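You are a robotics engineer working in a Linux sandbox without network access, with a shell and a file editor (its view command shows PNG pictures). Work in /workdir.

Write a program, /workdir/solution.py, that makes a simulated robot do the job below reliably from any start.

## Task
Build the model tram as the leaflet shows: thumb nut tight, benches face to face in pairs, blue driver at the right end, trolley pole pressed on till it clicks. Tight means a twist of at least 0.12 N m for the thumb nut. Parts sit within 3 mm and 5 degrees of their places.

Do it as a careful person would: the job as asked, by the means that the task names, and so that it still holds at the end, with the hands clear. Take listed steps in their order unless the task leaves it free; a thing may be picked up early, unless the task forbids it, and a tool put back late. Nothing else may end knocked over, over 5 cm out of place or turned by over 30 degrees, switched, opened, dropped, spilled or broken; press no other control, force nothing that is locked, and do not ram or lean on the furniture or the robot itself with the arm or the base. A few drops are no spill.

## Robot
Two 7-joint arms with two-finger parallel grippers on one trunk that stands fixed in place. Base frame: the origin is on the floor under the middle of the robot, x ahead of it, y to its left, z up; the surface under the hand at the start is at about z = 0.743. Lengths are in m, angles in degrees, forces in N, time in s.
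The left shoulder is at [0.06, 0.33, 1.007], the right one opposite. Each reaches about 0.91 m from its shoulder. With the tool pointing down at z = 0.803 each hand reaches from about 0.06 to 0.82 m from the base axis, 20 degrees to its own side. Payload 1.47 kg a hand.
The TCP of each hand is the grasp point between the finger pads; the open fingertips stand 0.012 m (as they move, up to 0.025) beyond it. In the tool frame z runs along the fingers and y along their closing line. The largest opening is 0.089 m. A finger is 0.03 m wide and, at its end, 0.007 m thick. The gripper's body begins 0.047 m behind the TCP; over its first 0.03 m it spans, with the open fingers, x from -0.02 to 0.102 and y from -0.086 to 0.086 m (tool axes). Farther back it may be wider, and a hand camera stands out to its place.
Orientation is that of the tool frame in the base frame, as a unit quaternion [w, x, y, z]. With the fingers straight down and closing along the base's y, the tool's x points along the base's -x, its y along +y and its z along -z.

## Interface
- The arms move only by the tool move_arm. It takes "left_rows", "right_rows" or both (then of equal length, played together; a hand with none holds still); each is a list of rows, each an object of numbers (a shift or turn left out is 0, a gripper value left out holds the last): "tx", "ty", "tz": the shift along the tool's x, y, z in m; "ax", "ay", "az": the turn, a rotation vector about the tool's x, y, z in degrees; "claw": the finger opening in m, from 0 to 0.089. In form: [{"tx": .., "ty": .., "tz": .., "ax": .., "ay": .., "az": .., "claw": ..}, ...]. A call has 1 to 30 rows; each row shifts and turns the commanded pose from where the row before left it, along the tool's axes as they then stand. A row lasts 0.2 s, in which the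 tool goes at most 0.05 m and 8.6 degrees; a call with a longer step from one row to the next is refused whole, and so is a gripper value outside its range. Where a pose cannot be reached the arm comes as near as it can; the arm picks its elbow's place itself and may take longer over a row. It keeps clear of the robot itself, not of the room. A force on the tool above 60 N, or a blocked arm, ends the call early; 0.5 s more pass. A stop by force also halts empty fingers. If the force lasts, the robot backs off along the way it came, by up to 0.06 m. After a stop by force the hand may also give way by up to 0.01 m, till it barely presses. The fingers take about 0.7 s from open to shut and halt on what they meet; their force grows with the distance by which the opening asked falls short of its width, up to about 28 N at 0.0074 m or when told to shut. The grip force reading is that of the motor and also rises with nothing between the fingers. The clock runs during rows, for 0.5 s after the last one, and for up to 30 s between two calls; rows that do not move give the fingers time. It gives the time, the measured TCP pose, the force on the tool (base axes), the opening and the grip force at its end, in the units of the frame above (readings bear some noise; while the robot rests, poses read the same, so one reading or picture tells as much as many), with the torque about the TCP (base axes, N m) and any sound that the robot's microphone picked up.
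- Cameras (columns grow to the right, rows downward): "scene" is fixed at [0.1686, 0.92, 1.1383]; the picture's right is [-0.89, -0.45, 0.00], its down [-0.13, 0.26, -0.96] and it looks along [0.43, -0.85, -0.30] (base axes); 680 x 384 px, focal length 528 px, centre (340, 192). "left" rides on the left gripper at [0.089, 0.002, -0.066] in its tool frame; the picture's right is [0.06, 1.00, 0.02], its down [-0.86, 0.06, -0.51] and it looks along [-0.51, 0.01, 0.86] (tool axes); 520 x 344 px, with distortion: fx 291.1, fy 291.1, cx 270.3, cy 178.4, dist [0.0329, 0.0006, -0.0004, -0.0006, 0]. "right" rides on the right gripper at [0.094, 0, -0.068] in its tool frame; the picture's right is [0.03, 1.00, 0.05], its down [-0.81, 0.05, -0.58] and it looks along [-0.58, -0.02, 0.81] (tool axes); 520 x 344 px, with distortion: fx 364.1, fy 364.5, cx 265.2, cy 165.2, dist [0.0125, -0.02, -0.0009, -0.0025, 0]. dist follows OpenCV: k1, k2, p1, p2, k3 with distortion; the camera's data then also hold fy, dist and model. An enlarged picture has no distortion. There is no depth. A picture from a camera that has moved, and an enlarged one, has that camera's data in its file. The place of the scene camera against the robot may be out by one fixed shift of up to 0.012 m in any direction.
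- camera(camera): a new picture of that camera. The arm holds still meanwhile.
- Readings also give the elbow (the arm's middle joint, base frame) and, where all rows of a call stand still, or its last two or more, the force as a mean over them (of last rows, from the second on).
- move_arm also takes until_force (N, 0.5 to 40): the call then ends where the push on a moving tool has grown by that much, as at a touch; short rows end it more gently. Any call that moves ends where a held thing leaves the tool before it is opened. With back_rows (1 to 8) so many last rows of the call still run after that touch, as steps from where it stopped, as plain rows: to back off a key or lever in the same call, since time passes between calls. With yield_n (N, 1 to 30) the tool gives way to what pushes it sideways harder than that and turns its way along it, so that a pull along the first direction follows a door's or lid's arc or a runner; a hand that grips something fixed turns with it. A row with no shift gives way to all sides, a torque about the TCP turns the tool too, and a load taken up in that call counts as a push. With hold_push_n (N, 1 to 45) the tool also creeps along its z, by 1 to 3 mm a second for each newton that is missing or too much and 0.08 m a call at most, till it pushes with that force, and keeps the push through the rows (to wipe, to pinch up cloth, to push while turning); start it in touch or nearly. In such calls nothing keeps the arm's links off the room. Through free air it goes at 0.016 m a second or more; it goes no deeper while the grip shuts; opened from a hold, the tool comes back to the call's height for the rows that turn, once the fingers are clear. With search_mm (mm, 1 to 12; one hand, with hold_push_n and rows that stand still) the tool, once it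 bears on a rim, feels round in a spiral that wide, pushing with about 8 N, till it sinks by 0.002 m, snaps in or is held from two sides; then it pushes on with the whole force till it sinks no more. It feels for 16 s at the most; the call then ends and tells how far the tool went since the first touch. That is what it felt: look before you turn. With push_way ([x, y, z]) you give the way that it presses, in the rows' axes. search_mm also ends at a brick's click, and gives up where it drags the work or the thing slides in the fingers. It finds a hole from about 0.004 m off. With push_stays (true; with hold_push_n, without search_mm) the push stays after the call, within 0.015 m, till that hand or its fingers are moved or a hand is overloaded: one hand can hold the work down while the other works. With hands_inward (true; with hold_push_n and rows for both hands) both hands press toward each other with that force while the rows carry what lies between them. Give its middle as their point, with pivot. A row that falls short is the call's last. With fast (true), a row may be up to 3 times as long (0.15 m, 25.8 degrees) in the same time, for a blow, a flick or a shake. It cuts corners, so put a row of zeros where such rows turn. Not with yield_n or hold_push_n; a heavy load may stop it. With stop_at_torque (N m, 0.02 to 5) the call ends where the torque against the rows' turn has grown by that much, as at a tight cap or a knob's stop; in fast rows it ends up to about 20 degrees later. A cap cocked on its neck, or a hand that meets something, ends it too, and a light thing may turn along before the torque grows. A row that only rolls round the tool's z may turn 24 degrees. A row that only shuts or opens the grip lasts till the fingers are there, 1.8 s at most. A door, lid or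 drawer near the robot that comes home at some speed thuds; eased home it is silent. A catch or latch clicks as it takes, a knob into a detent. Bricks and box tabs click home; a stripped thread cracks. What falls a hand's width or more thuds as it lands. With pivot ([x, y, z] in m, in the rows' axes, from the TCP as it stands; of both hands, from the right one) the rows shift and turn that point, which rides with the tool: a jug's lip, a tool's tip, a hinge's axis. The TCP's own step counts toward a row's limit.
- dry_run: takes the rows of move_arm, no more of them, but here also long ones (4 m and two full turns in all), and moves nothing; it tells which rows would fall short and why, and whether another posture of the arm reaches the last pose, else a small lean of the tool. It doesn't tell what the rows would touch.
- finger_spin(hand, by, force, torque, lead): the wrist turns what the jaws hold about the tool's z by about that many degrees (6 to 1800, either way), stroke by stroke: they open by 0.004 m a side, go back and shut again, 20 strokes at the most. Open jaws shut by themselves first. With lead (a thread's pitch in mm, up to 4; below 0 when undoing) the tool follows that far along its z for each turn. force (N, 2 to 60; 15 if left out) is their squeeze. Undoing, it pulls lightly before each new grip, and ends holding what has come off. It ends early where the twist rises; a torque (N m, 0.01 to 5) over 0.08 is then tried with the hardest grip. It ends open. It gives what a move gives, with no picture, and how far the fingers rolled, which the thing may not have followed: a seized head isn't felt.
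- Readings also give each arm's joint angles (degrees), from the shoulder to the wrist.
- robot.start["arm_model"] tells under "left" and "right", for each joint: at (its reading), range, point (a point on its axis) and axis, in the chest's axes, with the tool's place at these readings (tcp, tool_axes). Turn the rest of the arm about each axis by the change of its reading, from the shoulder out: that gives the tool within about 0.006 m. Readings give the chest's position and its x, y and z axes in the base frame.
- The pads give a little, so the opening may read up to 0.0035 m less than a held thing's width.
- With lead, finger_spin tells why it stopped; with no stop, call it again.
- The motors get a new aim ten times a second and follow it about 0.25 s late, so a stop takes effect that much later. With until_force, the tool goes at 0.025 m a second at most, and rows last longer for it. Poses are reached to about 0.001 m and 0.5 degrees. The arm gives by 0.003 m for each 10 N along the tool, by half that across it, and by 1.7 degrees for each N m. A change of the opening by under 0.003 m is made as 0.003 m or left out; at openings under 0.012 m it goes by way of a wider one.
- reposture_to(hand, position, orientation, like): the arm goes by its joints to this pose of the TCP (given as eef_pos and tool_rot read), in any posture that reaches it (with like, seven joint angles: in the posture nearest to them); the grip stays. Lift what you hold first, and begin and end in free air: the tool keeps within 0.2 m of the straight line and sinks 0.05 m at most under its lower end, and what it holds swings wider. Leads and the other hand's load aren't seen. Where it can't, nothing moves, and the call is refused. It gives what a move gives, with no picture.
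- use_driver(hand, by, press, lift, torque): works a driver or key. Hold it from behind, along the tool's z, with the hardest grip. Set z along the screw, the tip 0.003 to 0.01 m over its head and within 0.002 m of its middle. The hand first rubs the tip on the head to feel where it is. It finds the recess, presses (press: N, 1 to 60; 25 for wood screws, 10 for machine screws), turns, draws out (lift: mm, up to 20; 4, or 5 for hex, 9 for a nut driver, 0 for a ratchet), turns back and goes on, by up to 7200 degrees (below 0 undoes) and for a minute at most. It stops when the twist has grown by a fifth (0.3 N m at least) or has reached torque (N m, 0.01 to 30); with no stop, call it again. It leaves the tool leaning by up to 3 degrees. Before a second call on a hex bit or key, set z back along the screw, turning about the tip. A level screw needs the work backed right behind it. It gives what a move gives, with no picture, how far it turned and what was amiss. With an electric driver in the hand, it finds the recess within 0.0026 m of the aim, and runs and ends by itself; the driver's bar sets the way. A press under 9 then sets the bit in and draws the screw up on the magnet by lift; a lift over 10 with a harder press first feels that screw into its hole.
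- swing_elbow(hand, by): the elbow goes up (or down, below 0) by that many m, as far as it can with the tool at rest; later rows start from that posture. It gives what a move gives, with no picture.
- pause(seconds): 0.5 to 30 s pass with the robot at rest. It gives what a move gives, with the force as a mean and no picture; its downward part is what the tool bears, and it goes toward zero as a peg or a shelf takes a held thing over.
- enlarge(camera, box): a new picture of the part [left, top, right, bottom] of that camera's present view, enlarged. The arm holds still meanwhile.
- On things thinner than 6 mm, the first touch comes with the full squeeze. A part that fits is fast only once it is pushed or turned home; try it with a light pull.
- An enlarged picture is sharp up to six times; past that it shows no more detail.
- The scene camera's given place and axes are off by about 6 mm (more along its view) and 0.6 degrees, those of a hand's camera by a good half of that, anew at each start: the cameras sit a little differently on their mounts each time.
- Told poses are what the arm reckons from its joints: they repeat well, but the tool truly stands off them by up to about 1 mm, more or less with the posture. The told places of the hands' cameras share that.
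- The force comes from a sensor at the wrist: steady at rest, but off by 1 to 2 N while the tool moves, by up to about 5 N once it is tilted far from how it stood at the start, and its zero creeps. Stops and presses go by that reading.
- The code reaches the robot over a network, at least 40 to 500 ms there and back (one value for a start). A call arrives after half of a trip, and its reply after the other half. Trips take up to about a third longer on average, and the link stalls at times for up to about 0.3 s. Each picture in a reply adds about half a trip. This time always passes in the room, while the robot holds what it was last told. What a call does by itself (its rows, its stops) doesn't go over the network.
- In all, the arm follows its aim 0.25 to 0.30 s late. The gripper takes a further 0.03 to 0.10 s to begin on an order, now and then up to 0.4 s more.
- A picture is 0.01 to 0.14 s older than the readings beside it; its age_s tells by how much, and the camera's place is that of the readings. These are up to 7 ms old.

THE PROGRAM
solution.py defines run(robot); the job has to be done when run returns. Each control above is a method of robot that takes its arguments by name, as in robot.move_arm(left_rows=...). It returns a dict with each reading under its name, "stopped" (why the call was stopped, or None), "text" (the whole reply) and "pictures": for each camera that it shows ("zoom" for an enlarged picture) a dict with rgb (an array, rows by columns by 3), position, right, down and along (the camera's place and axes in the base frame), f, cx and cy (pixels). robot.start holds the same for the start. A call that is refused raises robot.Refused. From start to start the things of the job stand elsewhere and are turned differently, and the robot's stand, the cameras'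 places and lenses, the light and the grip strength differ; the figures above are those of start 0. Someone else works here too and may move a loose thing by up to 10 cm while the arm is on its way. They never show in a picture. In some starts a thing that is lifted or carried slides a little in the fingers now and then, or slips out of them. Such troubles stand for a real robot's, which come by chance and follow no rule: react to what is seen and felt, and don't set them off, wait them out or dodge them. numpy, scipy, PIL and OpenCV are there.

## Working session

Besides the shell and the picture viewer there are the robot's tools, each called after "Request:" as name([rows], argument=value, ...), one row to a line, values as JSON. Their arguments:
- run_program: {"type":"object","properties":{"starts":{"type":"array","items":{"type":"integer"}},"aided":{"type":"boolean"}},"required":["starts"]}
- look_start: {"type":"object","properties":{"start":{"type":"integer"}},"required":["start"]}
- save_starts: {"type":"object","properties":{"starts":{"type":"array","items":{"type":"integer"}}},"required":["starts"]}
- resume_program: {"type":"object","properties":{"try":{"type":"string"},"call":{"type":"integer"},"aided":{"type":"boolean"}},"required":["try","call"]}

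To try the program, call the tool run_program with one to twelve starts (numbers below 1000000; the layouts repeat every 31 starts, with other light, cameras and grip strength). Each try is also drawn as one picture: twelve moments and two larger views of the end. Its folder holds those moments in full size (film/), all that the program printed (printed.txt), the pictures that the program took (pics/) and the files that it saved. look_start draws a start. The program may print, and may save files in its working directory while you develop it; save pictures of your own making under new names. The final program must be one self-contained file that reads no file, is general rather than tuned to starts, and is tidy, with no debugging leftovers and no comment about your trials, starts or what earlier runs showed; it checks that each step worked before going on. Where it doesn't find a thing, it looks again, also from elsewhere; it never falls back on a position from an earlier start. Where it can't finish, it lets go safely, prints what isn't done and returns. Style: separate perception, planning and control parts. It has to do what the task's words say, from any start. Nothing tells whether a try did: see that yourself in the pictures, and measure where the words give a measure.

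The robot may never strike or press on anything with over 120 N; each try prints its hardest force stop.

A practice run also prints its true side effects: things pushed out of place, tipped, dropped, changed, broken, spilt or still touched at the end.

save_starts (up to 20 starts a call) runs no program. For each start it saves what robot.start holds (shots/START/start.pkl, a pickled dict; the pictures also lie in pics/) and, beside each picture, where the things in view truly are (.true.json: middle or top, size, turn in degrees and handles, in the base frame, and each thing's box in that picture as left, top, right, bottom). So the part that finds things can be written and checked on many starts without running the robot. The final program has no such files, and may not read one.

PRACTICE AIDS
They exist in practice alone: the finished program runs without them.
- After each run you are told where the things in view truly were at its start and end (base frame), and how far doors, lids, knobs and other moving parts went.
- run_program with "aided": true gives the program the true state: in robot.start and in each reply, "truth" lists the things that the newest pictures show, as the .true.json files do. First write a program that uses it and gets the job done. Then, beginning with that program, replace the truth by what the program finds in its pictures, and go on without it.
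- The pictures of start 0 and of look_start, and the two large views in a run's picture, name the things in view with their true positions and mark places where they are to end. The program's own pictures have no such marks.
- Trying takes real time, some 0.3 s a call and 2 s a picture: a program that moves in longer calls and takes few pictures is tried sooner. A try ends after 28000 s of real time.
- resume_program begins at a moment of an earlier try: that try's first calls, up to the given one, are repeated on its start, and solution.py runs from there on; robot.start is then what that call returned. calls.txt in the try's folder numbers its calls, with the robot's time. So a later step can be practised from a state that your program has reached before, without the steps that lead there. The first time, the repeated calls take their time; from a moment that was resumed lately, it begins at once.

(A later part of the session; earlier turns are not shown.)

```bash
cd /workdir && python3 dev/sl.py 051 | cut -c1-900
```

```text
051_start127  |162 R:passe-mv0 |182 R:nut-mv0 |199 L:plint-mv15 |218 L:wheel |243 R:wheel |271 L:truck |302 L:floor |325 R:nut 6 p14 6 sk-1.94 sk-0.73 sk-0.26 |437 L:bench
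  [456] SETBACK the model is not where it was 1
 pin |487 L:bench |514 L:bench |540 R:bench |570 R:bench |594 L:drive |625 R:passe-mv0 |645 L:passe |683 L:side |705 L:side |730 R:cab SLIP lost pin |775 R:cab |799 R:cab-mv0 |816 L:cab SLIP lost {I 9} pin |889 L:cab {I 10} |946 L:roof |969 L:box |1001 L:box pin |1043 L:pole-mv9 |1062 R:pole-hand thud lost pin |1122 R:pole-hand
  [1133] SETBACK the fingers did not close on the pole 1
 pin |1163 R:pole-hand
  [1174] SETBACK the fingers did not close on the pole 1
 pin |1203 R:pole-mv39 pin |1236 R:pole-hand SLIP lost pin {SECOND LOOK near side False} {SECOND LOOK right cab True} {SECOND LOOK left cab False} {I 7 ['side', 'cab']} pin- pin pin- pin- pin- pin pin {LOOSEN roof} {LOOSEN right destination box} {LOOSEN left destination box} |1504 R:box-mv0 |1524 L:box-mv0 |1543 L:roof-mv0 |1564 L:cab-mv1 |1581 R:side-hand
  [1597] SETBACK the fingers did not close on the side 1
 pin pin
  [1636] SETBACK the side is not where it was 1
 pin
  [1660] SETBACK no side can be found 1
 pin- pin- pin pin
  [1782] SETBACK the side is not where it was 1
 pin
  [1805] SETBACK no side can be found 1
 pin- pin- pin- pin pin |1949 L:cab |1977 L:roof |1999 R:box 3 |2033 L:box |2063 R:pole-mv14 pin |2098 R:pole-mv5 pin |2134 R:pole-hand
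  [2164] SETBACK the right arm has no way to its goal 1
  [2164] SETBACK the right arm has no way to its goal 2
  [2164] SETBACK the right arm has no way to its goal 3
  [2164] SETBACK the right arm has no way to its goal 4
  [2164] SETBACK the right arm has no way to its goal 5
  [2164] SETBACK the right arm has no way to its goal 6
  [2164] SETBACK the right arm has no way to its goal 7
  [2164] SETBACK the right arm has no way to its goal 8
  [2164] SETBACK the right arm has no way to its goal 9
  [2164] SETBACK the right arm has no way to its goal 10
  [2164] SETBACK the right arm has no way to its goal 11
  [2164] SETBACK the right arm has no way to its goal 12
  [2164] SETBACK the right arm has no way to its goal 13
  [2164] SETBACK the right arm has no way to its goal 14
  [2164] SETBACK the right arm has no way to its goal 15
  [2164] SETBACK the right arm has no way to its goal 16
  [2164] SETBACK the right arm has no way to its goal 17
 SLIP
  [2179] END real 4449 cpu 482 elbow -0.484 MB 563

051_start128  |159 R:wheel |182 L:wheel |210 L:truck |231 L:floor |254 L:nut 11 6 p14 6 sk-0.77 sk-0.01 |362 R:bench |390 L:bench |421 R:bench |450 R:bench |476 L:drive |504 L:passe |539 L:side |564 L:side |587 R:cab-mv0 |607 L:cab |636 R:cab {I 10} |696 L:roof |722 R:box-mv0 |741 L:box |773 R:box pin |819 R:pole-mv17 |835 R:pole-hand sw-1.1 sw-0.0 3 sw-0.5 snap p12 p1 {SECOND LOOK far side False} {SECOND LOOK right cab False} {SECOND LOOK left cab False} {I 8 ['side', 'cab', 'cab']} pin pin- pin-
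  [1030] END real 2579 cpu 133 elbow -0.483 MB 441

051_start129  ~ ~ ~ ~ ~ ~ ~ ~ |156 L:wheel |179 R:wheel-mv0 |200 L:wheel SLIP lost {I 1} pin |244 L:wheel |268 L:truck |289 L:floor thud lost {I 1} pin |331 L:floor SLIP lost {I 1} pin |369 L:floor SLIP lost {I 1} pin |412 L:floor-mv8 pin |442 L:floor |464 R:nut-mv0 |487 L:nut 6 p14 6 sk1.70 sk0.77 sk0.53 |596 L:bench 3 |624 L:bench |649 L:bench |675 R:bench-mv30 |698 L:bench |731 L:drive |755 R:passe |801 L:side |828 L:side |852 L:cab |876 R:cab SLIP lost pin |924 R:cab-mv31 pin |960 L:cab {I 10} |1016 L:roof |1039 L:box |1065 L:box-mv15
  [1069] SETBACK the box lies a little differently 1
 |1069 L:box-mv15 |1085 L:box pin |1131 R:pole-mv9 |1149 R:pole-hand sw-1.2 sw-0.7 3 sw-0.1 snap p12 p1 {SECOND LOOK near side True} {SECOND LOOK far side True} {SECOND LOOK right cab False} {SECOND LOOK left cab False} {I 8 ['cab', 'cab']} pin- pin-
  [1316] END real 2865 cpu 208 elbow -0.3999 MB 459

051_start130  |153 L:plint-mv0 |170 R:wheel-mv0 |190 R:wheel |215 R:wheel-mv0 |232 R:wheel |256 L:truck |281 L:floor |302 R:nut 6 p14 6 sk-0.33 |400 L:bench
  [418] SETBACK the model is not where it was 1
 pin |456 R:bench |483 R:bench |510 L:bench |539 L:bench |563 R:drive |591 R:passe |627 L:side |652 L:side |675 R:cab |703 R:cab {I 10} |758 L:roof |783 R:box |812 L:box-mv45 |834 L:box pin |883 R:pole-mv8 |899 R:pole-hand sw-0.5
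  [936] SETBACK the trolley pole slid too far in the fingers 1
 pin |968 L:pole sw0.6 sw-0.1 7 7 7 7 8 sw-0.3 6 7 6 2 sw0.9 snap p1 {SECOND LOOK far side False} {I 8 ['side']} pin-
  [1103] END real 2741 cpu 131 elbow -0.5211 MB 442

051_start131  |153 R:wheel SLIP lost pin |188 R:wheel |211 R:wheel |236 L:truck |260 L:floor |283 R:nut 8 p14 8
  [430] END real 1171 cpu 52 elbow -0.3901 MB 380

051_start132  |199 R:box-mv0 |220 R:plint-mv0 |237 R:wheel
  [251] SETBACK the model is not where it was 1
 pin |279 R:wheel |303 L:wheel |330 L:truck-mv0 |347 L:truck |369 L:floor |392 R:nut
  [399] SETBACK the nut lies a little differently 1
 |399 R:nut 6 p14 6 sk0.37 |482 L:bench |511 L:bench |538 R:bench |565 R:bench |591 L:drive |619 R:passe |661 L:side |685 L:side |708 R:cab |738 R:cab {I 10} |799 L:roof |821 R:box |852 R:box pin |890 R:pole-mv10 |907 R:pole-hand sw-0.5 sw0.3 3 sw-1.7 p12 p20 p28 p36 snap p45 p1 {SECOND LOOK near side True} {SECOND LOOK far side False} {SECOND LOOK right cab False} {SECOND LOOK left cab False} {SECOND LOOK left destination box False} {I 8 ['side', 'cab', 'cab', 'box']} pin pin- pin
  [1116] END real 2644 cpu 149 elbow -0.4829 MB 430

051_start133  |151 L:plint-mv0 |168 L:wheel
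  [187] SETBACK the model is not where it was 1
 pin |218 L:wheel |243 R:wheel-mv0 |267 L:wheel |294 L:truck |323 L:floor |348 R:nut-mv0 |368 L:nut 6 p14 6 sk0.37 |459 L:bench |488 L:bench |512 R:bench-mv0 |532 L:bench |561 L:bench-mv15 |581 L:bench |608 R:drive-mv0 |630 L:drive |658 R:passe-mv30 pin |694 R:passe-mv14 |711 R:passe-mv15 |728 R:passe-mv15 |745 R:passe-mv15 |763 R:passe-mv15 |780 R:passe-mv15 |797 R:passe-mv15 |814 R:passe-mv15 |831 R:passe-mv15 |848 R:passe-mv15 |865 R:passe-mv15 |882 R:passe-mv15 |899 R:passe-mv15 |916 R:passe-mv15 |933 R:passe-mv15 |950 R:passe-mv15 |967 R:passe-mv15 |984 R:passe-mv15 |1001 R:passe-mv15 |1018 R:passe-mv15 |1035 R:passe-mv15 |1052 R:passe-mv15 |1069 R:passe-mv15 |1086 R:passe-mv15 |1103 R:passe-mv15 |1120 R:passe-mv15 |1137 R:passe-mv15 |1154 R:passe-mv15 |1171 R:passe-mv15 |1189 R:passe-mv15 |1206 R:passe-mv15 |1223 R:passe-mv15 |1240 R:passe-mv15 |1257 R:passe-mv15 |1274 R:passe-mv15
  [1368] END real 2770 cpu 243 elbow -0.49 MB 380

051_start135  |162 R:wheel SLIP lost pin |193 R:wheel |217 R:wheel-mv0 |234 R:wheel |259 R:truck |280 R:floor |301 R:nut 12 6 p14 6 sk-0.58 |394 R:bench |422 R:bench |446 L:bench-mv0 |466 R:bench |498 R:bench-ROUGH pin |532 R:bench-mv15 |549 R:bench |582 R:drive |609 R:passe SLIP lost {I 5} pin |659 R:passe |698 R:side |727 L:side-mv0 SLIP lost pin pin |785 L:side-mv0 |805 R:side |831 R:cab 4 |866 R:cab {I 10} |921 L:roof-mv0 |944 R:roof |972 R:box |996 R:box pin |1034 R:pole-mv19 |1050 L:pole-hand sw0.1 sw-6.3 3 sw-1.5 snap p12 p1 {SECOND LOOK far side False} {SECOND LOOK right cab False} {SECOND LOOK left cab False} {I 8 ['side', 'cab', 'cab']} pin- pin- pin-
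  [1232] END real 2675 cpu 190 elbow -0.48 MB 456

051_start136 
  [137] < move_arm the right forearm leant on something, up to 13 N
 |154 L:plint-mv0 |172 L:wheel |198 L:wheel-mv0 |216 L:wheel |239 L:truck-mv0 |256 L:truck |278 L:floor |299 R:nut 6 p14 6 sk-0.61 |406 R:bench |433 R:bench |457 L:bench |486 R:bench-mv0 |506 L:bench |539 R:drive-mv0 |560 L:drive |589 R:passe |630 L:side 5 5 5 5 5 8
  [690] SETBACK the near side does not go in 1
 pin |718 L:side SLIP lost pin |754 L:side |777 L:side |800 L:cab |825 R:cab {I 10} |891 L:roof-mv0 |907 L:roof |928 L:box |955 R:box pin |1000 R:pole-PUSH pin |1029 R:pole-PUSH pin |1055 R:pole-PUSH pin |1085 R:pole-PUSH pin |1115 R:pole-PUSH pin |1145 R:pole-PUSH pin |1175 R:pole-mv50 p5 pin |1205 R:pole-mv45 |1223 R:pole-hand sw-0.5 sw-0.1 7 3 sw-0.1 snap p12 p1 {SECOND LOOK far side False} {SECOND LOOK right cab False} {SECOND LOOK left cab False} {I 8 ['side', 'cab', 'cab']} pin- pin- pin-
  [1424] END real 3023 cpu 230 elbow -0.492 MB 448

051_start29  |157 R:bench-mv0 |176 R:plint-mv15 |192 R:wheel |219 L:wheel-mv0 |239 R:wheel |267 R:truck |292 R:floor |315 R:nut
  [319] SETBACK the nut lies a little differently 1
 |319 R:nut 6 p14 6 sk0.25 |409 R:bench |436 R:bench |462 R:bench |487 R:bench |519 L:drive-mv0 |539 R:drive |567 R:passe |606 L:side-mv0 |626 R:side |655 L:side-mv0 |676 R:side |703 R:cab |728 R:cab-mv15 |744 R:cab {I 10} |797 L:roof-mv45
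  [809] SETBACK the fingers met something on their way to the roof 1
 pin |838 L:roof-mv45
  [849] SETBACK the fingers met something on their way to the roof 1
 pin |878 L:roof-mv60
  [894] < move_arm left hand out of reach, approached as far as the arm can: row 2 (row 2: the arm is stretched; short
  [894] SETBACK the left arm fell short 1
 ~ ~ pin |931 L:roof-mv30
  [940] SETBACK the fingers met something on their way to the roof 1
 pin |969 L:roof-mv30
  [978] SETBACK the fingers met something on their way to the roof 1
 pin |1007 L:roof-mv30 |1025 R:roof |1051 R:box |1077 R:box pin |1115 R:pole-mv9 |1133 L:pole-hand sw0.1 sw0.0 7 2 sw-1.0 snap p1 {SECOND LOOK right cab False} {SECOND LOOK left cab True} {I 8 ['cab']} pin-
  [1277] END real 2960 cpu 191 elbow -0.4581 MB 490

051_start94  |156 R:floor-mv0 |173 R:plint-mv0 |192 L:wheel |220 R:wheel |250 L:truck |277 R:floor |303 R:nut 11 12 6 p14 6 sk0.27 |410 R:bench |435 R:bench |459 R:bench |485 R:bench |510 R:drive |536 R:passe |577 L:side |602 L:side |625 R:cab |652 R:cab {I 10} |708 L:roof-mv15 |729 L:roof |752 R:box |781 R:box-mv30 |798 R:box pin |838 R:pole-hand sw-1.1 sw-0.3 2 sw-0.4 p12 p20 p28 p36 snap p45 p1 {SECOND LOOK near side False} {SECOND LOOK right cab False} {SECOND LOOK left cab False} {I 8 ['side', 'cab', 'cab']} pin- pin- pin-
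  [1028] END real 2636 cpu 119 elbow -0.4789 MB 452

051_start95  |158 R:bench-mv0 |178 L:plint-mv0 |198 R:wheel |227 L:wheel |254 L:truck |276 L:floor |297 R:nut
  [304] SETBACK the nut lies a little differently 1
 |304 R:nut 6 p14 6 sk0.32 |393 R:bench |421 R:bench |446 R:bench |471 R:bench |497 L:drive |525 R:passe 4 |571 L:side |596 L:side |618 R:cab |648 R:cab {I 10} |708 L:roof |731 L:box |756 R:box pin |798 R:pole-mv9 |815 R:pole-hand sw-0.8 sw0.2 3 sw-1.1 snap p1 {SECOND LOOK near side True} {SECOND LOOK far side False} {SECOND LOOK right cab False} {SECOND LOOK left cab False} {I 8 ['side', 'cab', 'cab']} pin- pin- pin- pin- pin- pin-
  [1048] END real 2578 cpu 139 elbow -0.513 MB 429
```

```bash
cd /workdir && cat src/h_eyes.py
```

```text
# ======================================================================================
# Control: looking at things
# ======================================================================================

class Eyes:
    """Carries the hand cameras to where they are needed and keeps the world up to date."""
    STATIONS = ((60, 90, 15), (290, -90, 22), (500, -90, 5))
    MORE_STATIONS = ((560, -60, 0), (400, 60, 25), (170, -60, 25), (0, 45, 15))
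    CALIBRATION_VIEWS = ((115, 25), (70, -12), (20, 30), (-20, -12), (-70, 30), (-115, -5))

    def __init__(self, rig, world):
        self.rig, self.world, self.table = rig, world, world.table
        self.doubted, self.refuted = set(), []

    def _tour(self, sides, stations):
        """Takes each arm to high places over its half of the table, and yields it at each."""
        for side, (y, yaw, tilt) in itertools.product(sides, stations):
            arm, outward = self.rig.use(side), SIDES[side]
            arm.open_wide()
            with contextlib.suppress(Setback):
                self.rig.reach_any(arm, (viewpoint(arm.mount, np.array([620, outward * (y - inward), self.table.level]),
                                                   490, attitude(outward * yaw, tilt, 17), 0) for inward in (0, 60, 120)))
                yield arm

    def _circle(self, target, distance, angles):
        """Takes the nearer arm around a target, and yields it at each pair of roll and tilt."""
        for around, tilt in angles:
            arm = self.rig.nearest(target)
            arm.open_wide()
            self._look_at(arm, target, distance, heading(target - shoulder(arm.side)) + around, tilt)
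            yield arm

    def _look_at(self, arm, target, distance, yaw, tilt):
        self.rig.reach_any(arm, viewpoints(self.world.terrain(), arm, target, distance, yaw, tilt))

    def get_bearings(self):
        """Finds the table's outline and height, and calibrates both cameras on the tram's floor."""
        self.table.shots, views, sightings = [], {side: [] for side in SIDES}, []
        for arm in self._tour(SIDES, self.STATIONS):
            arm.correction = np.eye(4)
            evidence = Evidence(arm.picture(), [])
            views[arm.side].append(evidence.view)
            self.table.add(evidence)
            sightings += [Sighting([evidence], body, AT_ANY_LEVEL) for blob in evidence.blobs()
                          for _, body in guesses(evidence, blob, ['floor'], [self.table.level])[:1]]
        floor = max(sightings, key=lambda sighting: sighting.score + 0.3 * min(0.7, sighting.shown), default=None)
        if not floor or floor.score < 0.62:
            raise Setback("the tram's floor was not seen")
        self.table.outline()
        levels = [self._calibrate(self.rig.use(side), floor.body) for side in reversed(SIDES)]
        for side, arm in self.rig.arms.items():
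            for view in views[side]:
                view.pose = view.pose @ arm.correction
        self.table.level = np.mean(levels)
        self.table.outline()

    def _calibrate(self, arm, floor):
        """Corrects an arm's camera from views all around the floor, and returns the height that it lies at."""
        fits = []
        for roll, tilt in self.CALIBRATION_VIEWS:
            yaw = heading(floor.middle - shoulder(arm.side)) + SIDES[arm.side] * roll
            self._look_at(arm, floor.middle, 230 + 4 * max(0, 10 - tilt), yaw, tilt)
            view = arm.picture(floor.hull)
            rough = Fit(floor, [view], freedom=AT_ANY_LEVEL, reach=14)
            fits.append(Fit(rough.body, [view], freedom=ANY_POSE, reach=2))
            floor = rough.body if fits[-1].quality > 0.6 else floor
        fits = [fit for fit in fits if fit.quality > 0.6]
        if len(fits) < 5:
            raise Setback(f'the {arm.side} camera could not be calibrated')
        arm.correction, pose = calibrate(fits)
        return pose[2, 3]

    def survey(self):
        """Looks over the table, from more places while anything is missing."""
        for arm in self._grand_tour():
            self.scan(arm)
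            if not any(map(self.world.is_short_of, COUNTS)):
                return

    def _grand_tour(self):
        return itertools.chain(self._tour(SIDES, self.STATIONS), self._tour(SIDES, self.MORE_STATIONS))

    def search_everywhere(self, kind):
        """Looks all over the table for a missing part, then closely at whatever may be it or hide it."""
        world = self.world
        for surplus in (name for name in COUNTS if len(world.of_kind(name)) > world.left_to_build(name)):
            world.distrust(world.of_kind(surplus))
        self.search(kind)
        spots = [body.middle + 8 * Z for body in world.loose if body.kind in FIXTURES]
        if 'floor' in world.model:
            spots += list(apply(world.model['floor'].pose, [(x, y, 15 - abs(y)) for y in (0, -40, 40) for x in (-75, 0, 75)]))
        for spot in spots:
            if not world.of_kind(kind):
                self._follow_up(kind, spot, 40)

    def search(self, kind, point=None):
        """Looks around a point, or else from all stations, for a missing part that may lie any way and on anything."""
        world, leads, followed = self.world, [], []
        self.doubted.add(kind)
        if point is not None:
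            point = np.r_[point[:2], world.terrain().height(point) + 12]
            leads.append((0.3, point))
        for arm in self._grand_tour() if point is None else self._circle(point, 350, ((60, 15), (-60, 15), (0, 15))):
            evidence = self.scan(arm)
            leads += clues(evidence, kind, self.table) if world.is_short_of(kind) else []
            new = (spot for strength, spot in sorted(leads, key=lambda lead: -lead[0]) if strength > 0.2
                   and all(norm(spot - old) > 15 + SHAPES[kind].radius / 4 for old in followed))
            for spot in itertools.islice(new, 2):
                if world.is_short_of(kind):
                    followed.append(spot)
                    self._follow_up(kind, spot)
            if not world.is_short_of(kind) or point is None and world.of_kind(kind):
                return

    def _follow_up(self, kind, spot, spread=15):
        body = self._pin_down(kind, spot, spread + SHAPES[kind].radius / 2, self.world.known())
        if body:
            body.examined = kind not in MARKS
            self.world.note(body)

    def _pin_down(self, kind, spot, spread, known):
        """Looks at a spot from three sides, and returns the part that lies there in whatever way, or None."""
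        radius = SHAPES[kind].radius
        evidences = [Evidence(arm.picture(spot + (radius + spread + 8) * np.vstack([np.eye(3), -np.eye(3)])), known)
                     for arm in self._circle(spot, 200 + radius, ((100, -15), (0, 0), (-100, -15)))]
        body = find_in_any_pose(evidences, kind, spot, spread)
        ground = Terrain(self.table, [*self.world.loose, *self.world.model.values()])
        is_borne = body and ground.above(apply(body.pose, body.shape.skin), 8) < 6
        return body.at(at_rest(body, self.table.level)) if is_borne else None

    def scan(self, arm):
        """Takes in all that a camera sees from where it is, and returns the evidence of its wide view."""
        world, level = self.world, self.table.level
        wide = Evidence(arm.picture(), world.known())
        world.loose = [body for body in world.loose if not wide.denies(body)]
        kinds = [kind for kind in COUNTS if world.left_to_build(kind)]
        wide.explain(world.known())
        for blob in wide.blobs():
            spot = wide.view.on_level(blob.mean(0), level)
            if not wide.is_worth_a_look(blob, spot) or self.table.edge_gap(spot) < 0:
                continue
            corners = wide.view.on_level([blob.min(0) - 10, blob.max(0) + 10], level)
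            close = Evidence(arm.picture(corners), world.known())
            for body in recognise(close, kinds, level):
                if (world.is_short_of(body.kind) or not self.doubted) and not any(map(body.is_same, self.refuted)):
                    world.note(body)
            wide.explain(world.known())
            if wide.covered[blob[:, 1], blob[:, 0]].mean() < 0.2 and any(close.sharpness(b) > 0.4 for b in close.main_blobs()):
                world.note(stray(wide.view, blob, level))
        return wide

    def doubt(self, body):
        self.doubted.add(body.kind)
        body.examined = False

    def examine(self, body):
        """Looks closer where needed: at how a part that may have fallen lies, at a mark, or into the rack."""
        if body.examined:
            return
        if body.kind in (*self.doubted, 'pole'):
            found = self._pin_down(body.kind, body.middle, 12, self.world.known(body))
            if not found:
                self.refuted.append(body)
                self._give_up_on(body)
            body.pose = found.pose
        if body.kind in MARKS:
            self._read_mark(body)
        if body.kind == 'rack':
            self._check_slots(body)
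        body.examined = True

    def _give_up_on(self, body):
        self.world.forget(body)
        raise Lost(f'the {body.kind} is not where it was', body.kind, body.middle)

    def _fit_or_forget(self, body, views, freedom, reach):
        fit = Fit(body, views, self.world.known(body), freedom, reach)
        paints, _ = Evidence(views[-1], self.world.known(body)).rate(fit.body)
        if fit.quality + paints < 1.15 or fit.quality < (0.45 if body.kind in self.doubted else 0.55):
            self._give_up_on(body)
        return fit.pose

    def _read_mark(self, body):
        arm = self.rig.nearest(body.middle)
        arm.open_wide()
        outward = heading(body.middle - shoulder(arm.side))
        for face in sorted(ENDS, key=lambda face: abs(abs(wrap(heading(face * body.pose[:3, 1]) - outward)) - 110)):
            self._look_at(arm, apply(body.pose, face * body.shape.high * Y), 240, heading(face * body.pose[:3, 1]), 0)
            view, others = arm.picture(body.surroundings(6)), self.world.known(body)
            body.pose = self._fit_or_forget(body, [view], RESTING, 5)
            front, back = sorted((body.pose, body.pose @ ABOUT_FACE[body.kind]), key=lambda p: apply(inv(p), view.eye)[1])
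            strength = mark_strength(view, body.at(front), others)
            if strength is not None:
                body.pose = Fit(body.at(front if strength > 0.3 else back), [view], others, RESTING, 2).pose
                return
        raise Setback(f'the front of the {body.kind} cannot be seen')

    def _check_slots(self, rack):
        arm = self.rig.nearest(rack.middle)
        arm.open_wide()
        outward = heading(rack.middle - shoulder(arm.side))
        self._look_at(arm, rack.middle, 260, outward + wrap(2 * (heading(rack.pose[:, 1]) - outward)) / 2, 0)
        self.world.forget(rack)
        evidence = Evidence(arm.picture(rack.surroundings(55)), self.world.known())
        best = max((Sighting([evidence], Body('rack', rack.pose, shape), reach=7)
                    for shape in VARIANTS['rack'] + VARIANTS['full rack']), key=lambda sighting: sighting.score)
        for body in best.body.members() if best.is_sound else ():
            body.examined = body.kind == 'rack'
            self.world.note(body)

    def locate(self, arm, body):
        """Finds the exact pose of a loose body in front of the hand."""
        looks_round = body.kind in FIGURES and abs(body.pose[2, 2]) > 0.9
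        freedom = RESTING * (1, 1, 1, 1, 1, 0.001 if looks_round else 1)
        body.pose = self._fit_or_forget(body, [arm.picture(body.surroundings(10))], freedom, 7)

    def find_model(self):
        """Looks for the model from high above, in case that it was moved."""
        model, others = self.world.assembly('plinth', True)
        for arm in self._circle(model.middle, 420, ((0, 15), (50, 15), (-50, 15))):
            sighting = find_again(Evidence(arm.picture(), others), model)
            if sighting.is_sound:
                self.world.move_model(self.world.model['plinth'], sighting.body.pose)
                return
        raise Stuck('the model cannot be found', 'plinth')

    def check_load(self, arm, views, freedom=IN_FINGERS):
        """Finds how the held part sits in the fingers; it may have slid."""
        held, others, axes = arm.carried, self.world.known(), arm.pose[:3, :3]
        steady = Fit(held, views, others, freedom, 2, axes)
        slid = Fit(held, views, others, SLIDING, 10, axes)
        best = slid if slid.quality > steady.quality + 0.08 else steady
        if best.quality < 0.35 or not arm.holds():
            raise Setback(f'the {held.kind} does not sit right in the fingers')
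        arm.load.pose = inv(arm.pose) @ best.pose

    def line_up(self, arm, seat, first):
        """Finds, in the same pictures, the held part and what it goes on."""
        if first:
            plinth = self.world.model['plinth']
            self.world.move_model(plinth, shift(z=self.table.level - plinth.pose[2, 3]) @ plinth.pose)
        (base, others), held = self.world.assembly(seat.base), arm.carried
        views = [arm.picture()]
        if held.shape.radius < 50:
            views.append(arm.picture(np.vstack([held.hull, held.at(self.world.place_of(seat)).surroundings(8)])))
        self.check_load(arm, views)
        if seat.kind == 'pole':
            arm.load.pose = inv(arm.pose) @ swivelled(views[-1], arm.carried)
        fit = Fit(base, views, [*others, arm.carried], *((NUDGED, 6) if first else (UNMOVED, 1.5)))
        if fit.quality > 0.55:
            self.world.move_model(self.world.model[seat.base], fit.pose)
        elif first:
            raise Lost('the model is not where it was', 'plinth', base.middle)

    def floor_skew(self, arm, helper):
        """Finds the floor and the plinth each by itself, and returns the angle between them; zero if it does not show."""
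        world, view = self.world, arm.picture()
        floor, plinth = (Fit(world.model[name], [view], [*world.known(world.model[name]), helper.hand], NUDGED, 6)
                         for name in ('floor', 'plinth'))
        if min(floor.quality, plinth.quality) < 0.6:
            return 0.0
        world.move_model(world.model['floor'], floor.pose)
        world.model['plinth'].pose = plinth.pose
        return wrap(heading(floor.pose[:, 0]) - heading(plinth.pose[:, 0]))

    def check_heading(self, arm, seat):
        """Makes sure that the pole points along the roof; once it has clicked, it no longer turns."""
        pole = self.world.model[seat.name]
        view = arm.picture(pole.surroundings(15))
        fit = Fit(pole.at(shift(z=LOOSE_HEIGHTS['pole']) @ pole.pose), [view], self.world.known(pole), SEATED, 2)
        pose = swivelled(view, fit.body)
        if fit.quality > 0.5 and abs(gap(pose, pole.pose)[5]) > 2.2:
            self.world.loosen(seat).pose = pose
            raise Changed(f'the {seat.name} points aside')

    def check_seated(self, arm, seat):
        """Makes sure that a part which was let go sits in its place."""
        part = self.world.model[seat.name]
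        if not self._is_seated(seat, [arm.picture(part.surroundings(20))]):
            self.find_model()
            if not self._is_seated_after_all(seat):
                del self.world.model[seat.name]
                raise Lost(f'the {seat.name} does not sit in its place', seat.kind, part.middle)

    def inspect_model(self):
        """Looks at the parts that are in doubt; strikes those that have left their seats from the model, and returns them."""
        world, whole = self.world, []
        views = {seat: [] for seat in world.unchecked if seat.name in world.model}
        if views:
            model, others = world.assembly('plinth', True)
            for arm in self._circle(model.middle, 290, ((90, 22), (-30, 8))):
                whole.append(arm.picture(model.hull))
                for seat in views:
                    views[seat].append(arm.picture(world.model[seat.name].surroundings(12)))
            world.move_model(world.model['plinth'], Fit(model, whole, others, NUDGED, 6).pose)
        doubtful = [seat for seat in views if not self._sits(world.model[seat.name], views[seat])]
        if doubtful:
            self.find_model()
        gone = [seat for seat in doubtful if not self._is_seated_after_all(seat)]
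        world.unchecked = []
        return [world.model.pop(seat.name) for seat in gone]

    def _is_seated_after_all(self, seat):
        part = self.world.model[seat.name]
        return self._is_seated(seat, [arm.picture(part.surroundings(20))
                                      for arm in self._circle(part.middle, 230, ((60, 10), (-60, 10)))])

    def _is_seated(self, seat, views):
        world, part = self.world, self.world.model[seat.name]
        base, others = world.assembly(seat.base, but=part)
        below = Fit(base, views, others, NUDGED, 4)
        if below.quality > 0.5 and below.count > 80:
            world.move_model(world.model[seat.base], below.pose)
        fit = self._sits(part, views)
        if fit:
            part.pose = shift(*fit.pose[:2, 3], part.pose[2, 3]) @ turn(Z * (heading(fit.pose[:, 1]) - 90))
        return bool(fit)

    def _sits(self, part, views):
        """The fit of a part of the model if views show it where it belongs, else None."""
        snug, free = (Fit(part, views, self.world.known(part), freedom, reach) for freedom, reach in ((SEATED, 2), (LET_GO, 5)))
        fit = free if free.quality > snug.quality + 0.15 else snug
        return fit if fit.quality > 0.5 and sits_at(fit.body, part.pose) else None
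```

```bash
cd /workdir && cat dev/lg.sh; dev/lg.sh 051_start131 283 430 '' 210 | head -70
```

```text
#!/bin/bash
# lg.sh RUN lo hi [exclude-regex] [width]
awk -F'[][ ]' -v a=$2 -v b=$3 '$2>=a && $2<=b' /workdir/runs/$1/log.txt | grep -v -E "settled|reposture|${4:-XXXX}" | sed 's/  */ /g; s/array//g; s/\[ /[/g' | cut -c1-${5:-170}
[283 428s] fit _is_seated truck q=0.85 n=39 [-0.27 -0.04 0.13 0. 0. -0.07]
[283 428s] fit <genexpr> floor q=0.84 n=810 [0.09 0.42 0.07 -0. -0. 0.12]
[283 428s] fit <genexpr> floor q=0.84 n=810 [0.1 0.39 0.13 -0.09 0.04 0.12]
[283 428s] PLAN thumb nut right nut [455. -412. 755.] cost 0.0 w20.3 lean 0 up [0. -0. 1.] seat
[290 439s] fit _fit_or_forget nut q=0.86 n=514 [0.79 -0.37 0.02 0. 0. -0.55]
[294 446s] grasp 20.1/20.3 [0.09 0. -0.14 0. 0.01 0. ] [-0.1 0.3 -0.3]
[299 454s] fit check_load nut q=0.87 n=498 [0.13 0.29 0.09 -0. -0.09 -0.23]
[299 454s] fit check_load nut q=0.88 n=498 [0.02 0.29 0.18 -0.01 -0.21 -0.59]
[299 454s] fit line_up floor q=0.87 n=646 [-0.06 -0.9 -0.5 -0. -0. -0. ]
[303 457s] fit check_load nut q=0.87 n=521 [-0.15 -0.36 0.2 0. 0.13 -0.23]
[303 457s] fit check_load nut q=0.87 n=521 [-0.38 -0.38 0.41 0.01 -0.05 -0.64]
[303 457s] fit line_up floor q=0.88 n=639 [0.05 0.11 -0.07 -0. -0. 0.01]
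[306 462s] felt True 13.16 above goal; xy [0.33 0.41] F [0.1 0.2 0.5]
[306 462s] HEIGHT thumb nut 8.16 F [0.1 0.2 0.5] T [-0.03 -0.01 -0.01] off [-0.26 0.53 8.16]
[313 477s] < pushed 14 ([-8.5, 3.1, 14.0], 0.7832)
[313 477s] HEIGHT thumb nut 8.16 F [0.1 0.2 0.5] T [-0.03 -0.01 -0.01] off [-0.26 0.53 8.16]
[318 486s] spun [622.4 -21.7 838.4] 20.7 [1.6 1.2 -0.4] [0.7 3.6 -0.3] [0.02 -0.02 0. ] -131.3 None [-7.4, 1.9, 14.5]
[323 496s] spun [622.9 -20.9 837.5] 19.5 [0. 0.2 0.2] [0.8 3.9 0.1] [0.03 -0.05 0. ] -131.1 None [-6.5, 1.4, 14.2]
[328 506s] spun [623.1 -21.2 837. ] 20.7 [0.3 0.3 -0.4] [-0.1 2.2 -0.5] [0.07 0.1 0. ] -131.1 None [-5.7, 1.9, 13.9]
[333 516s] spun [622.5 -21. 836.5] 20.7 [1.7 1.6 -0.4] [-1. 3.1 -0.4] [0.15 0.03 0. ] -131.1 None [-5.0, 1.5, 13.5]
[338 525s] spun [622.6 -21.4 835.1] 19.5 [-0.3 0.3 -0.3] [-0.3 2.9 -0.5] [0.02 0.03 0.01] -130.8 None [-5.0, 1.4, 13.3]
[343 535s] spun [622.4 -21.5 834. ] 20.7 [1.1 0.7 -0.5] [-0.6 2.7 -0.2] [0.02 0.04 0. ] -130.7 None [-4.6, 1.6, 13.2]
[348 545s] spun [623. -21. 834.3] 20.4 [-1.1 -1.2 0.2] [1.5 3.4 -0.5] [0.15 -0.02 -0.01] -130.8 None [-6.3, 2.2, 14.1]
[353 555s] spun [622.7 -22.1 833.4] 19.5 [-0.9 -0.8 -0.4] [-3.2 -2.2 -0.1] [-0.05 0.03 -0.01] -131.0 None [-4.9, 2.0, 12.7]
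[358 565s] spun [622.2 -21.9 833.5] 20.7 [0.9 0.7 -0.2] [0.2 1.6 -0.2] [0.04 0. -0.14] -129.5 stopped in row 13 [-5.4, 1.6, 14.7]
[363 572s] spun [622.7 -23.2 833.3] 20.1 [-2.7 -2.4 0.6] [0.5 0.3 -0.4] [0.01 -0.05 -0.03] 86.9 stopped in row 2 [-5.1, 1.8, 14.6]
[368 578s] spun [623.2 -22.8 833. ] 20.7 [-0.6 -0.7 -0.2] [0.7 -1.1 -0.4] [0.15 -0.03 -0.18] 113.0 stopped in row 2 [-4.9, 1.6, 14.4]
[373 583s] spun [622.5 -22.4 833. ] 19.5 [0.8 0.9 -0.4] [0. 0.8 -0.5] [-0.21 0. -0.05] 112.5 stopped in row 2 [-5.0, 1.9, 14.3]
[378 589s] spun [622.8 -23. 833. ] 19.2 [0. 0.5 0.2] [1.2 0.8 -0.4] [-0.03 0.01 -0.16] 103.2 stopped in row 3 [-4.8, 1.8, 14.3]
[383 594s] spun [622.4 -22.3 832.4] 20.4 [-1. -1.6 0.7] [0.7 -0.6 -0.6] [0.07 -0.06 -0.09] 128.0 stopped in row 2 [-4.5, 1.4, 14.1]
[388 600s] spun [622.9 -22.4 833. ] 19.5 [0. -1.1 0.5] [-0.3 0. -0.3] [-0.01 0.02 -0.03] 128.0 stopped in row 2 [-4.6, 1.4, 14.1]
[393 605s] spun [621.9 -22.2 832.6] 19.5 [-1.3 -1.9 0.4] [0.5 0.4 -0.5] [-0.06 0. -0.22] 126.9 stopped in row 2 [-4.7, 1.7, 14.0]
[398 610s] spun [622.6 -22.2 832.6] 19.5 [0.4 -0.4 -0.6] [0. -0.5 -0.2] [0. 0.04 -0.09] 126.0 stopped in row 2 [-4.4, 1.6, 14.0]
[403 616s] spun [622.4 -22.5 832.9] 19.5 [1.2 1.5 0.7] [2. 2.5 -0.3] [0.06 -0.11 -0.09] 125.5 stopped in row 2 [-5.1, 1.7, 14.4]
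[408 621s] spun [622.3 -22.4 832.7] 19.5 [0.9 0.6 -0.4] [0. 0.4 -0.5] [-0.06 -0.03 -0.05] 124.8 stopped in row 2 [-5.0, 1.7, 14.3]
[413 627s] spun [622.3 -22.4 832.4] 19.5 [1.2 0.9 -0.3] [0.5 1.1 -0.6] [-0.02 -0.11 -0.04] 124.6 stopped in row 2 [-5.2, 1.7, 14.5]
[430 660s] END real 1171 cpu 52 elbow -0.3901 MB 380
```

```bash
cd /workdir && dev/lg.sh 051_start94 303 380 '' 210 | head -60; grep -n "nut" src/b_kit.py; grep -n "SECURED_BY\|LOOSE_HEIGHTS" src/b_kit.py
```

```text
[303 488s] fit _is_seated truck q=0.85 n=29 [0.08 -0.31 -0. -0. -0. 0.11]
[303 488s] fit <genexpr> floor q=0.86 n=914 [0.57 -0.02 0.07 -0. 0. 0.28]
[303 488s] fit <genexpr> floor q=0.86 n=921 [0.57 -0.04 0.17 -0.12 -0.16 0.3 ]
[303 488s] PLAN thumb nut right nut [649. -456. 742.] cost 0.0 w20.3 lean 0 up [0. -0. 1.] seat
[308 495s] fit _fit_or_forget nut q=0.97 n=494 [0.2 0.34 0.02 -0. 0. 2.08]
[312 502s] grasp 20.4/20.3 [-0.3 0. -0.03 0. -0.33 0. ] [0.6 -0.4 0.9]
[318 510s] fit check_load nut q=0.83 n=501 [0.3 -0.01 0.1 -0. -0.01 0. ]
[318 510s] fit check_load nut q=0.85 n=496 [0.11 0. 0.27 0.02 -0.19 -0.02]
[318 510s] fit line_up floor q=0.86 n=788 [-0.05 -0.12 -0.59 -0. 0. 0.02]
[322 513s] fit check_load nut q=0.77 n=566 [0.3 0.11 0.25 -0.01 0.31 -0.09]
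[322 513s] fit check_load nut q=0.79 n=570 [-0.86 0.35 1.28 -0.08 -0.61 0.32]
[322 513s] fit line_up floor q=0.85 n=759 [0.01 0.12 -0.03 -0. 0. -0.07]
[325 519s] felt True 16.10 above goal; xy [-0.03 -0.53] F [0.3 -0.5 0.5]
[325 519s] HEIGHT thumb nut 11.10 F [0.3 -0.5 0.5] T [0.04 0.05 0. ] off [0.39 -0.02 11.1 ]
[329 524s] felt True 17.00 above goal; xy [-0.08 -0.22] F [-0.1 -0.6 0.6]
[329 524s] HEIGHT thumb nut 12.00 F [-0.1 -0.6 0.6] T [0.02 0.03 0. ] off [-0.04 0.34 12. ]
[333 530s] felt True 11.20 above goal; xy [0. -0.06] F [0. -0.3 0.8]
[333 530s] HEIGHT thumb nut 6.20 F [0. -0.3 0.8] T [-0.01 0.03 0. ] off [0.15 -0.84 6.2 ]
[339 544s] < pushed 14 ([-5.4, 3.3, 13.0], 0.7747)
[339 544s] HEIGHT thumb nut 6.20 F [0. -0.3 0.8] T [-0.01 0.03 0. ] off [0.15 -0.84 6.2 ]
[344 553s] spun [561. -119.5 823.2] 20.9 [2. 1.1 1.2] [-0.7 2.9 1.1] [0.11 0.09 0.01] -116.8 None [-6.2, 3.9, 15.2]
[349 564s] spun [560.4 -120. 821.2] 20.9 [0.8 -0.2 0.7] [-0.5 2.1 0.3] [0.06 0.08 0.01] -116.5 None [-6.2, 3.8, 15.0]
[354 574s] spun [560.3 -119.2 821.9] 19.7 [-0.2 -1.6 0.9] [-1.6 1.6 0.8] [0.06 0.09 0. ] -116.6 None [-6.0, 3.6, 14.9]
[359 584s] spun [560.4 -118.7 819.9] 20.9 [1.1 0.3 0.8] [0.3 3.5 0.6] [0.17 0.2 0. ] -116.0 None [-5.8, 3.4, 14.6]
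[364 594s] spun [560.4 -119.2 820.4] 20.9 [1.3 -0.4 0.6] [-1.2 2.5 0.6] [0.17 0.12 0. ] -116.2 None [-5.9, 3.7, 14.9]
[369 604s] spun [560.1 -119.8 820. ] 19.7 [0.3 -0.8 0.4] [-0.6 1.8 0.5] [0.06 0.08 -0.02] -115.5 None [-6.0, 3.6, 15.0]
[374 614s] spun [560.3 -118.4 818.9] 20.9 [0.6 -0.3 2.4] [-1.5 3.5 1.2] [0.17 0.12 0. ] -115.6 None [-6.1, 3.8, 15.0]
[379 624s] spun [560.4 -119.2 818.2] 20.9 [-2.3 -2.2 0.9] [-2.6 1.4 0.9] [0.01 0. 0. ] -115.4 None [-6.0, 3.9, 14.9]
54:def nut_solids():
130:    'nut': nut_solids(), 'bench': bench_solids(), 'driver': figure_solids('blue'),
155:          'peg': 1, 'wheelset': 2, 'pole': 1, 'bench': 4, 'box': 2, 'nut': 1, 'driver': 1, 'passenger': 1}
158:ROUND = ('nut', *FIGURES)
160:SQUAT = ('nut', 'bench', 'box')
164:    'truck': [Y, unit(0.24 * Y - Z)], 'floor': [-Z], 'roof': [unit(0.59 * Y - Z)], 'nut': [X, -Z], 'driver': [X],
247:    'nut': across(20.3, AROUND, zs=(5, 8.5, 12)),
263:    'wheelset': ((0, 0, -7), 52), 'truck': ((0, 0, 6), 50), 'floor': ((0, 0, 1.3), 58), 'nut': ((0, 0, 5), 20.3),
270:LOOSE_HEIGHTS = {'nut': 6.2, 'pole': 1.5}
273:SECURED_BY = {'wheelset': 'truck', 'truck': 'floor', 'floor': 'thumb nut', 'nut': 'thumb nut',
326:    Seat('thumb nut', 'nut', 'floor', shift(z=8), 12),
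270:LOOSE_HEIGHTS = {'nut': 6.2, 'pole': 1.5}
273:SECURED_BY = {'wheelset': 'truck', 'truck': 'floor', 'floor': 'thumb nut', 'nut': 'thumb nut',
```

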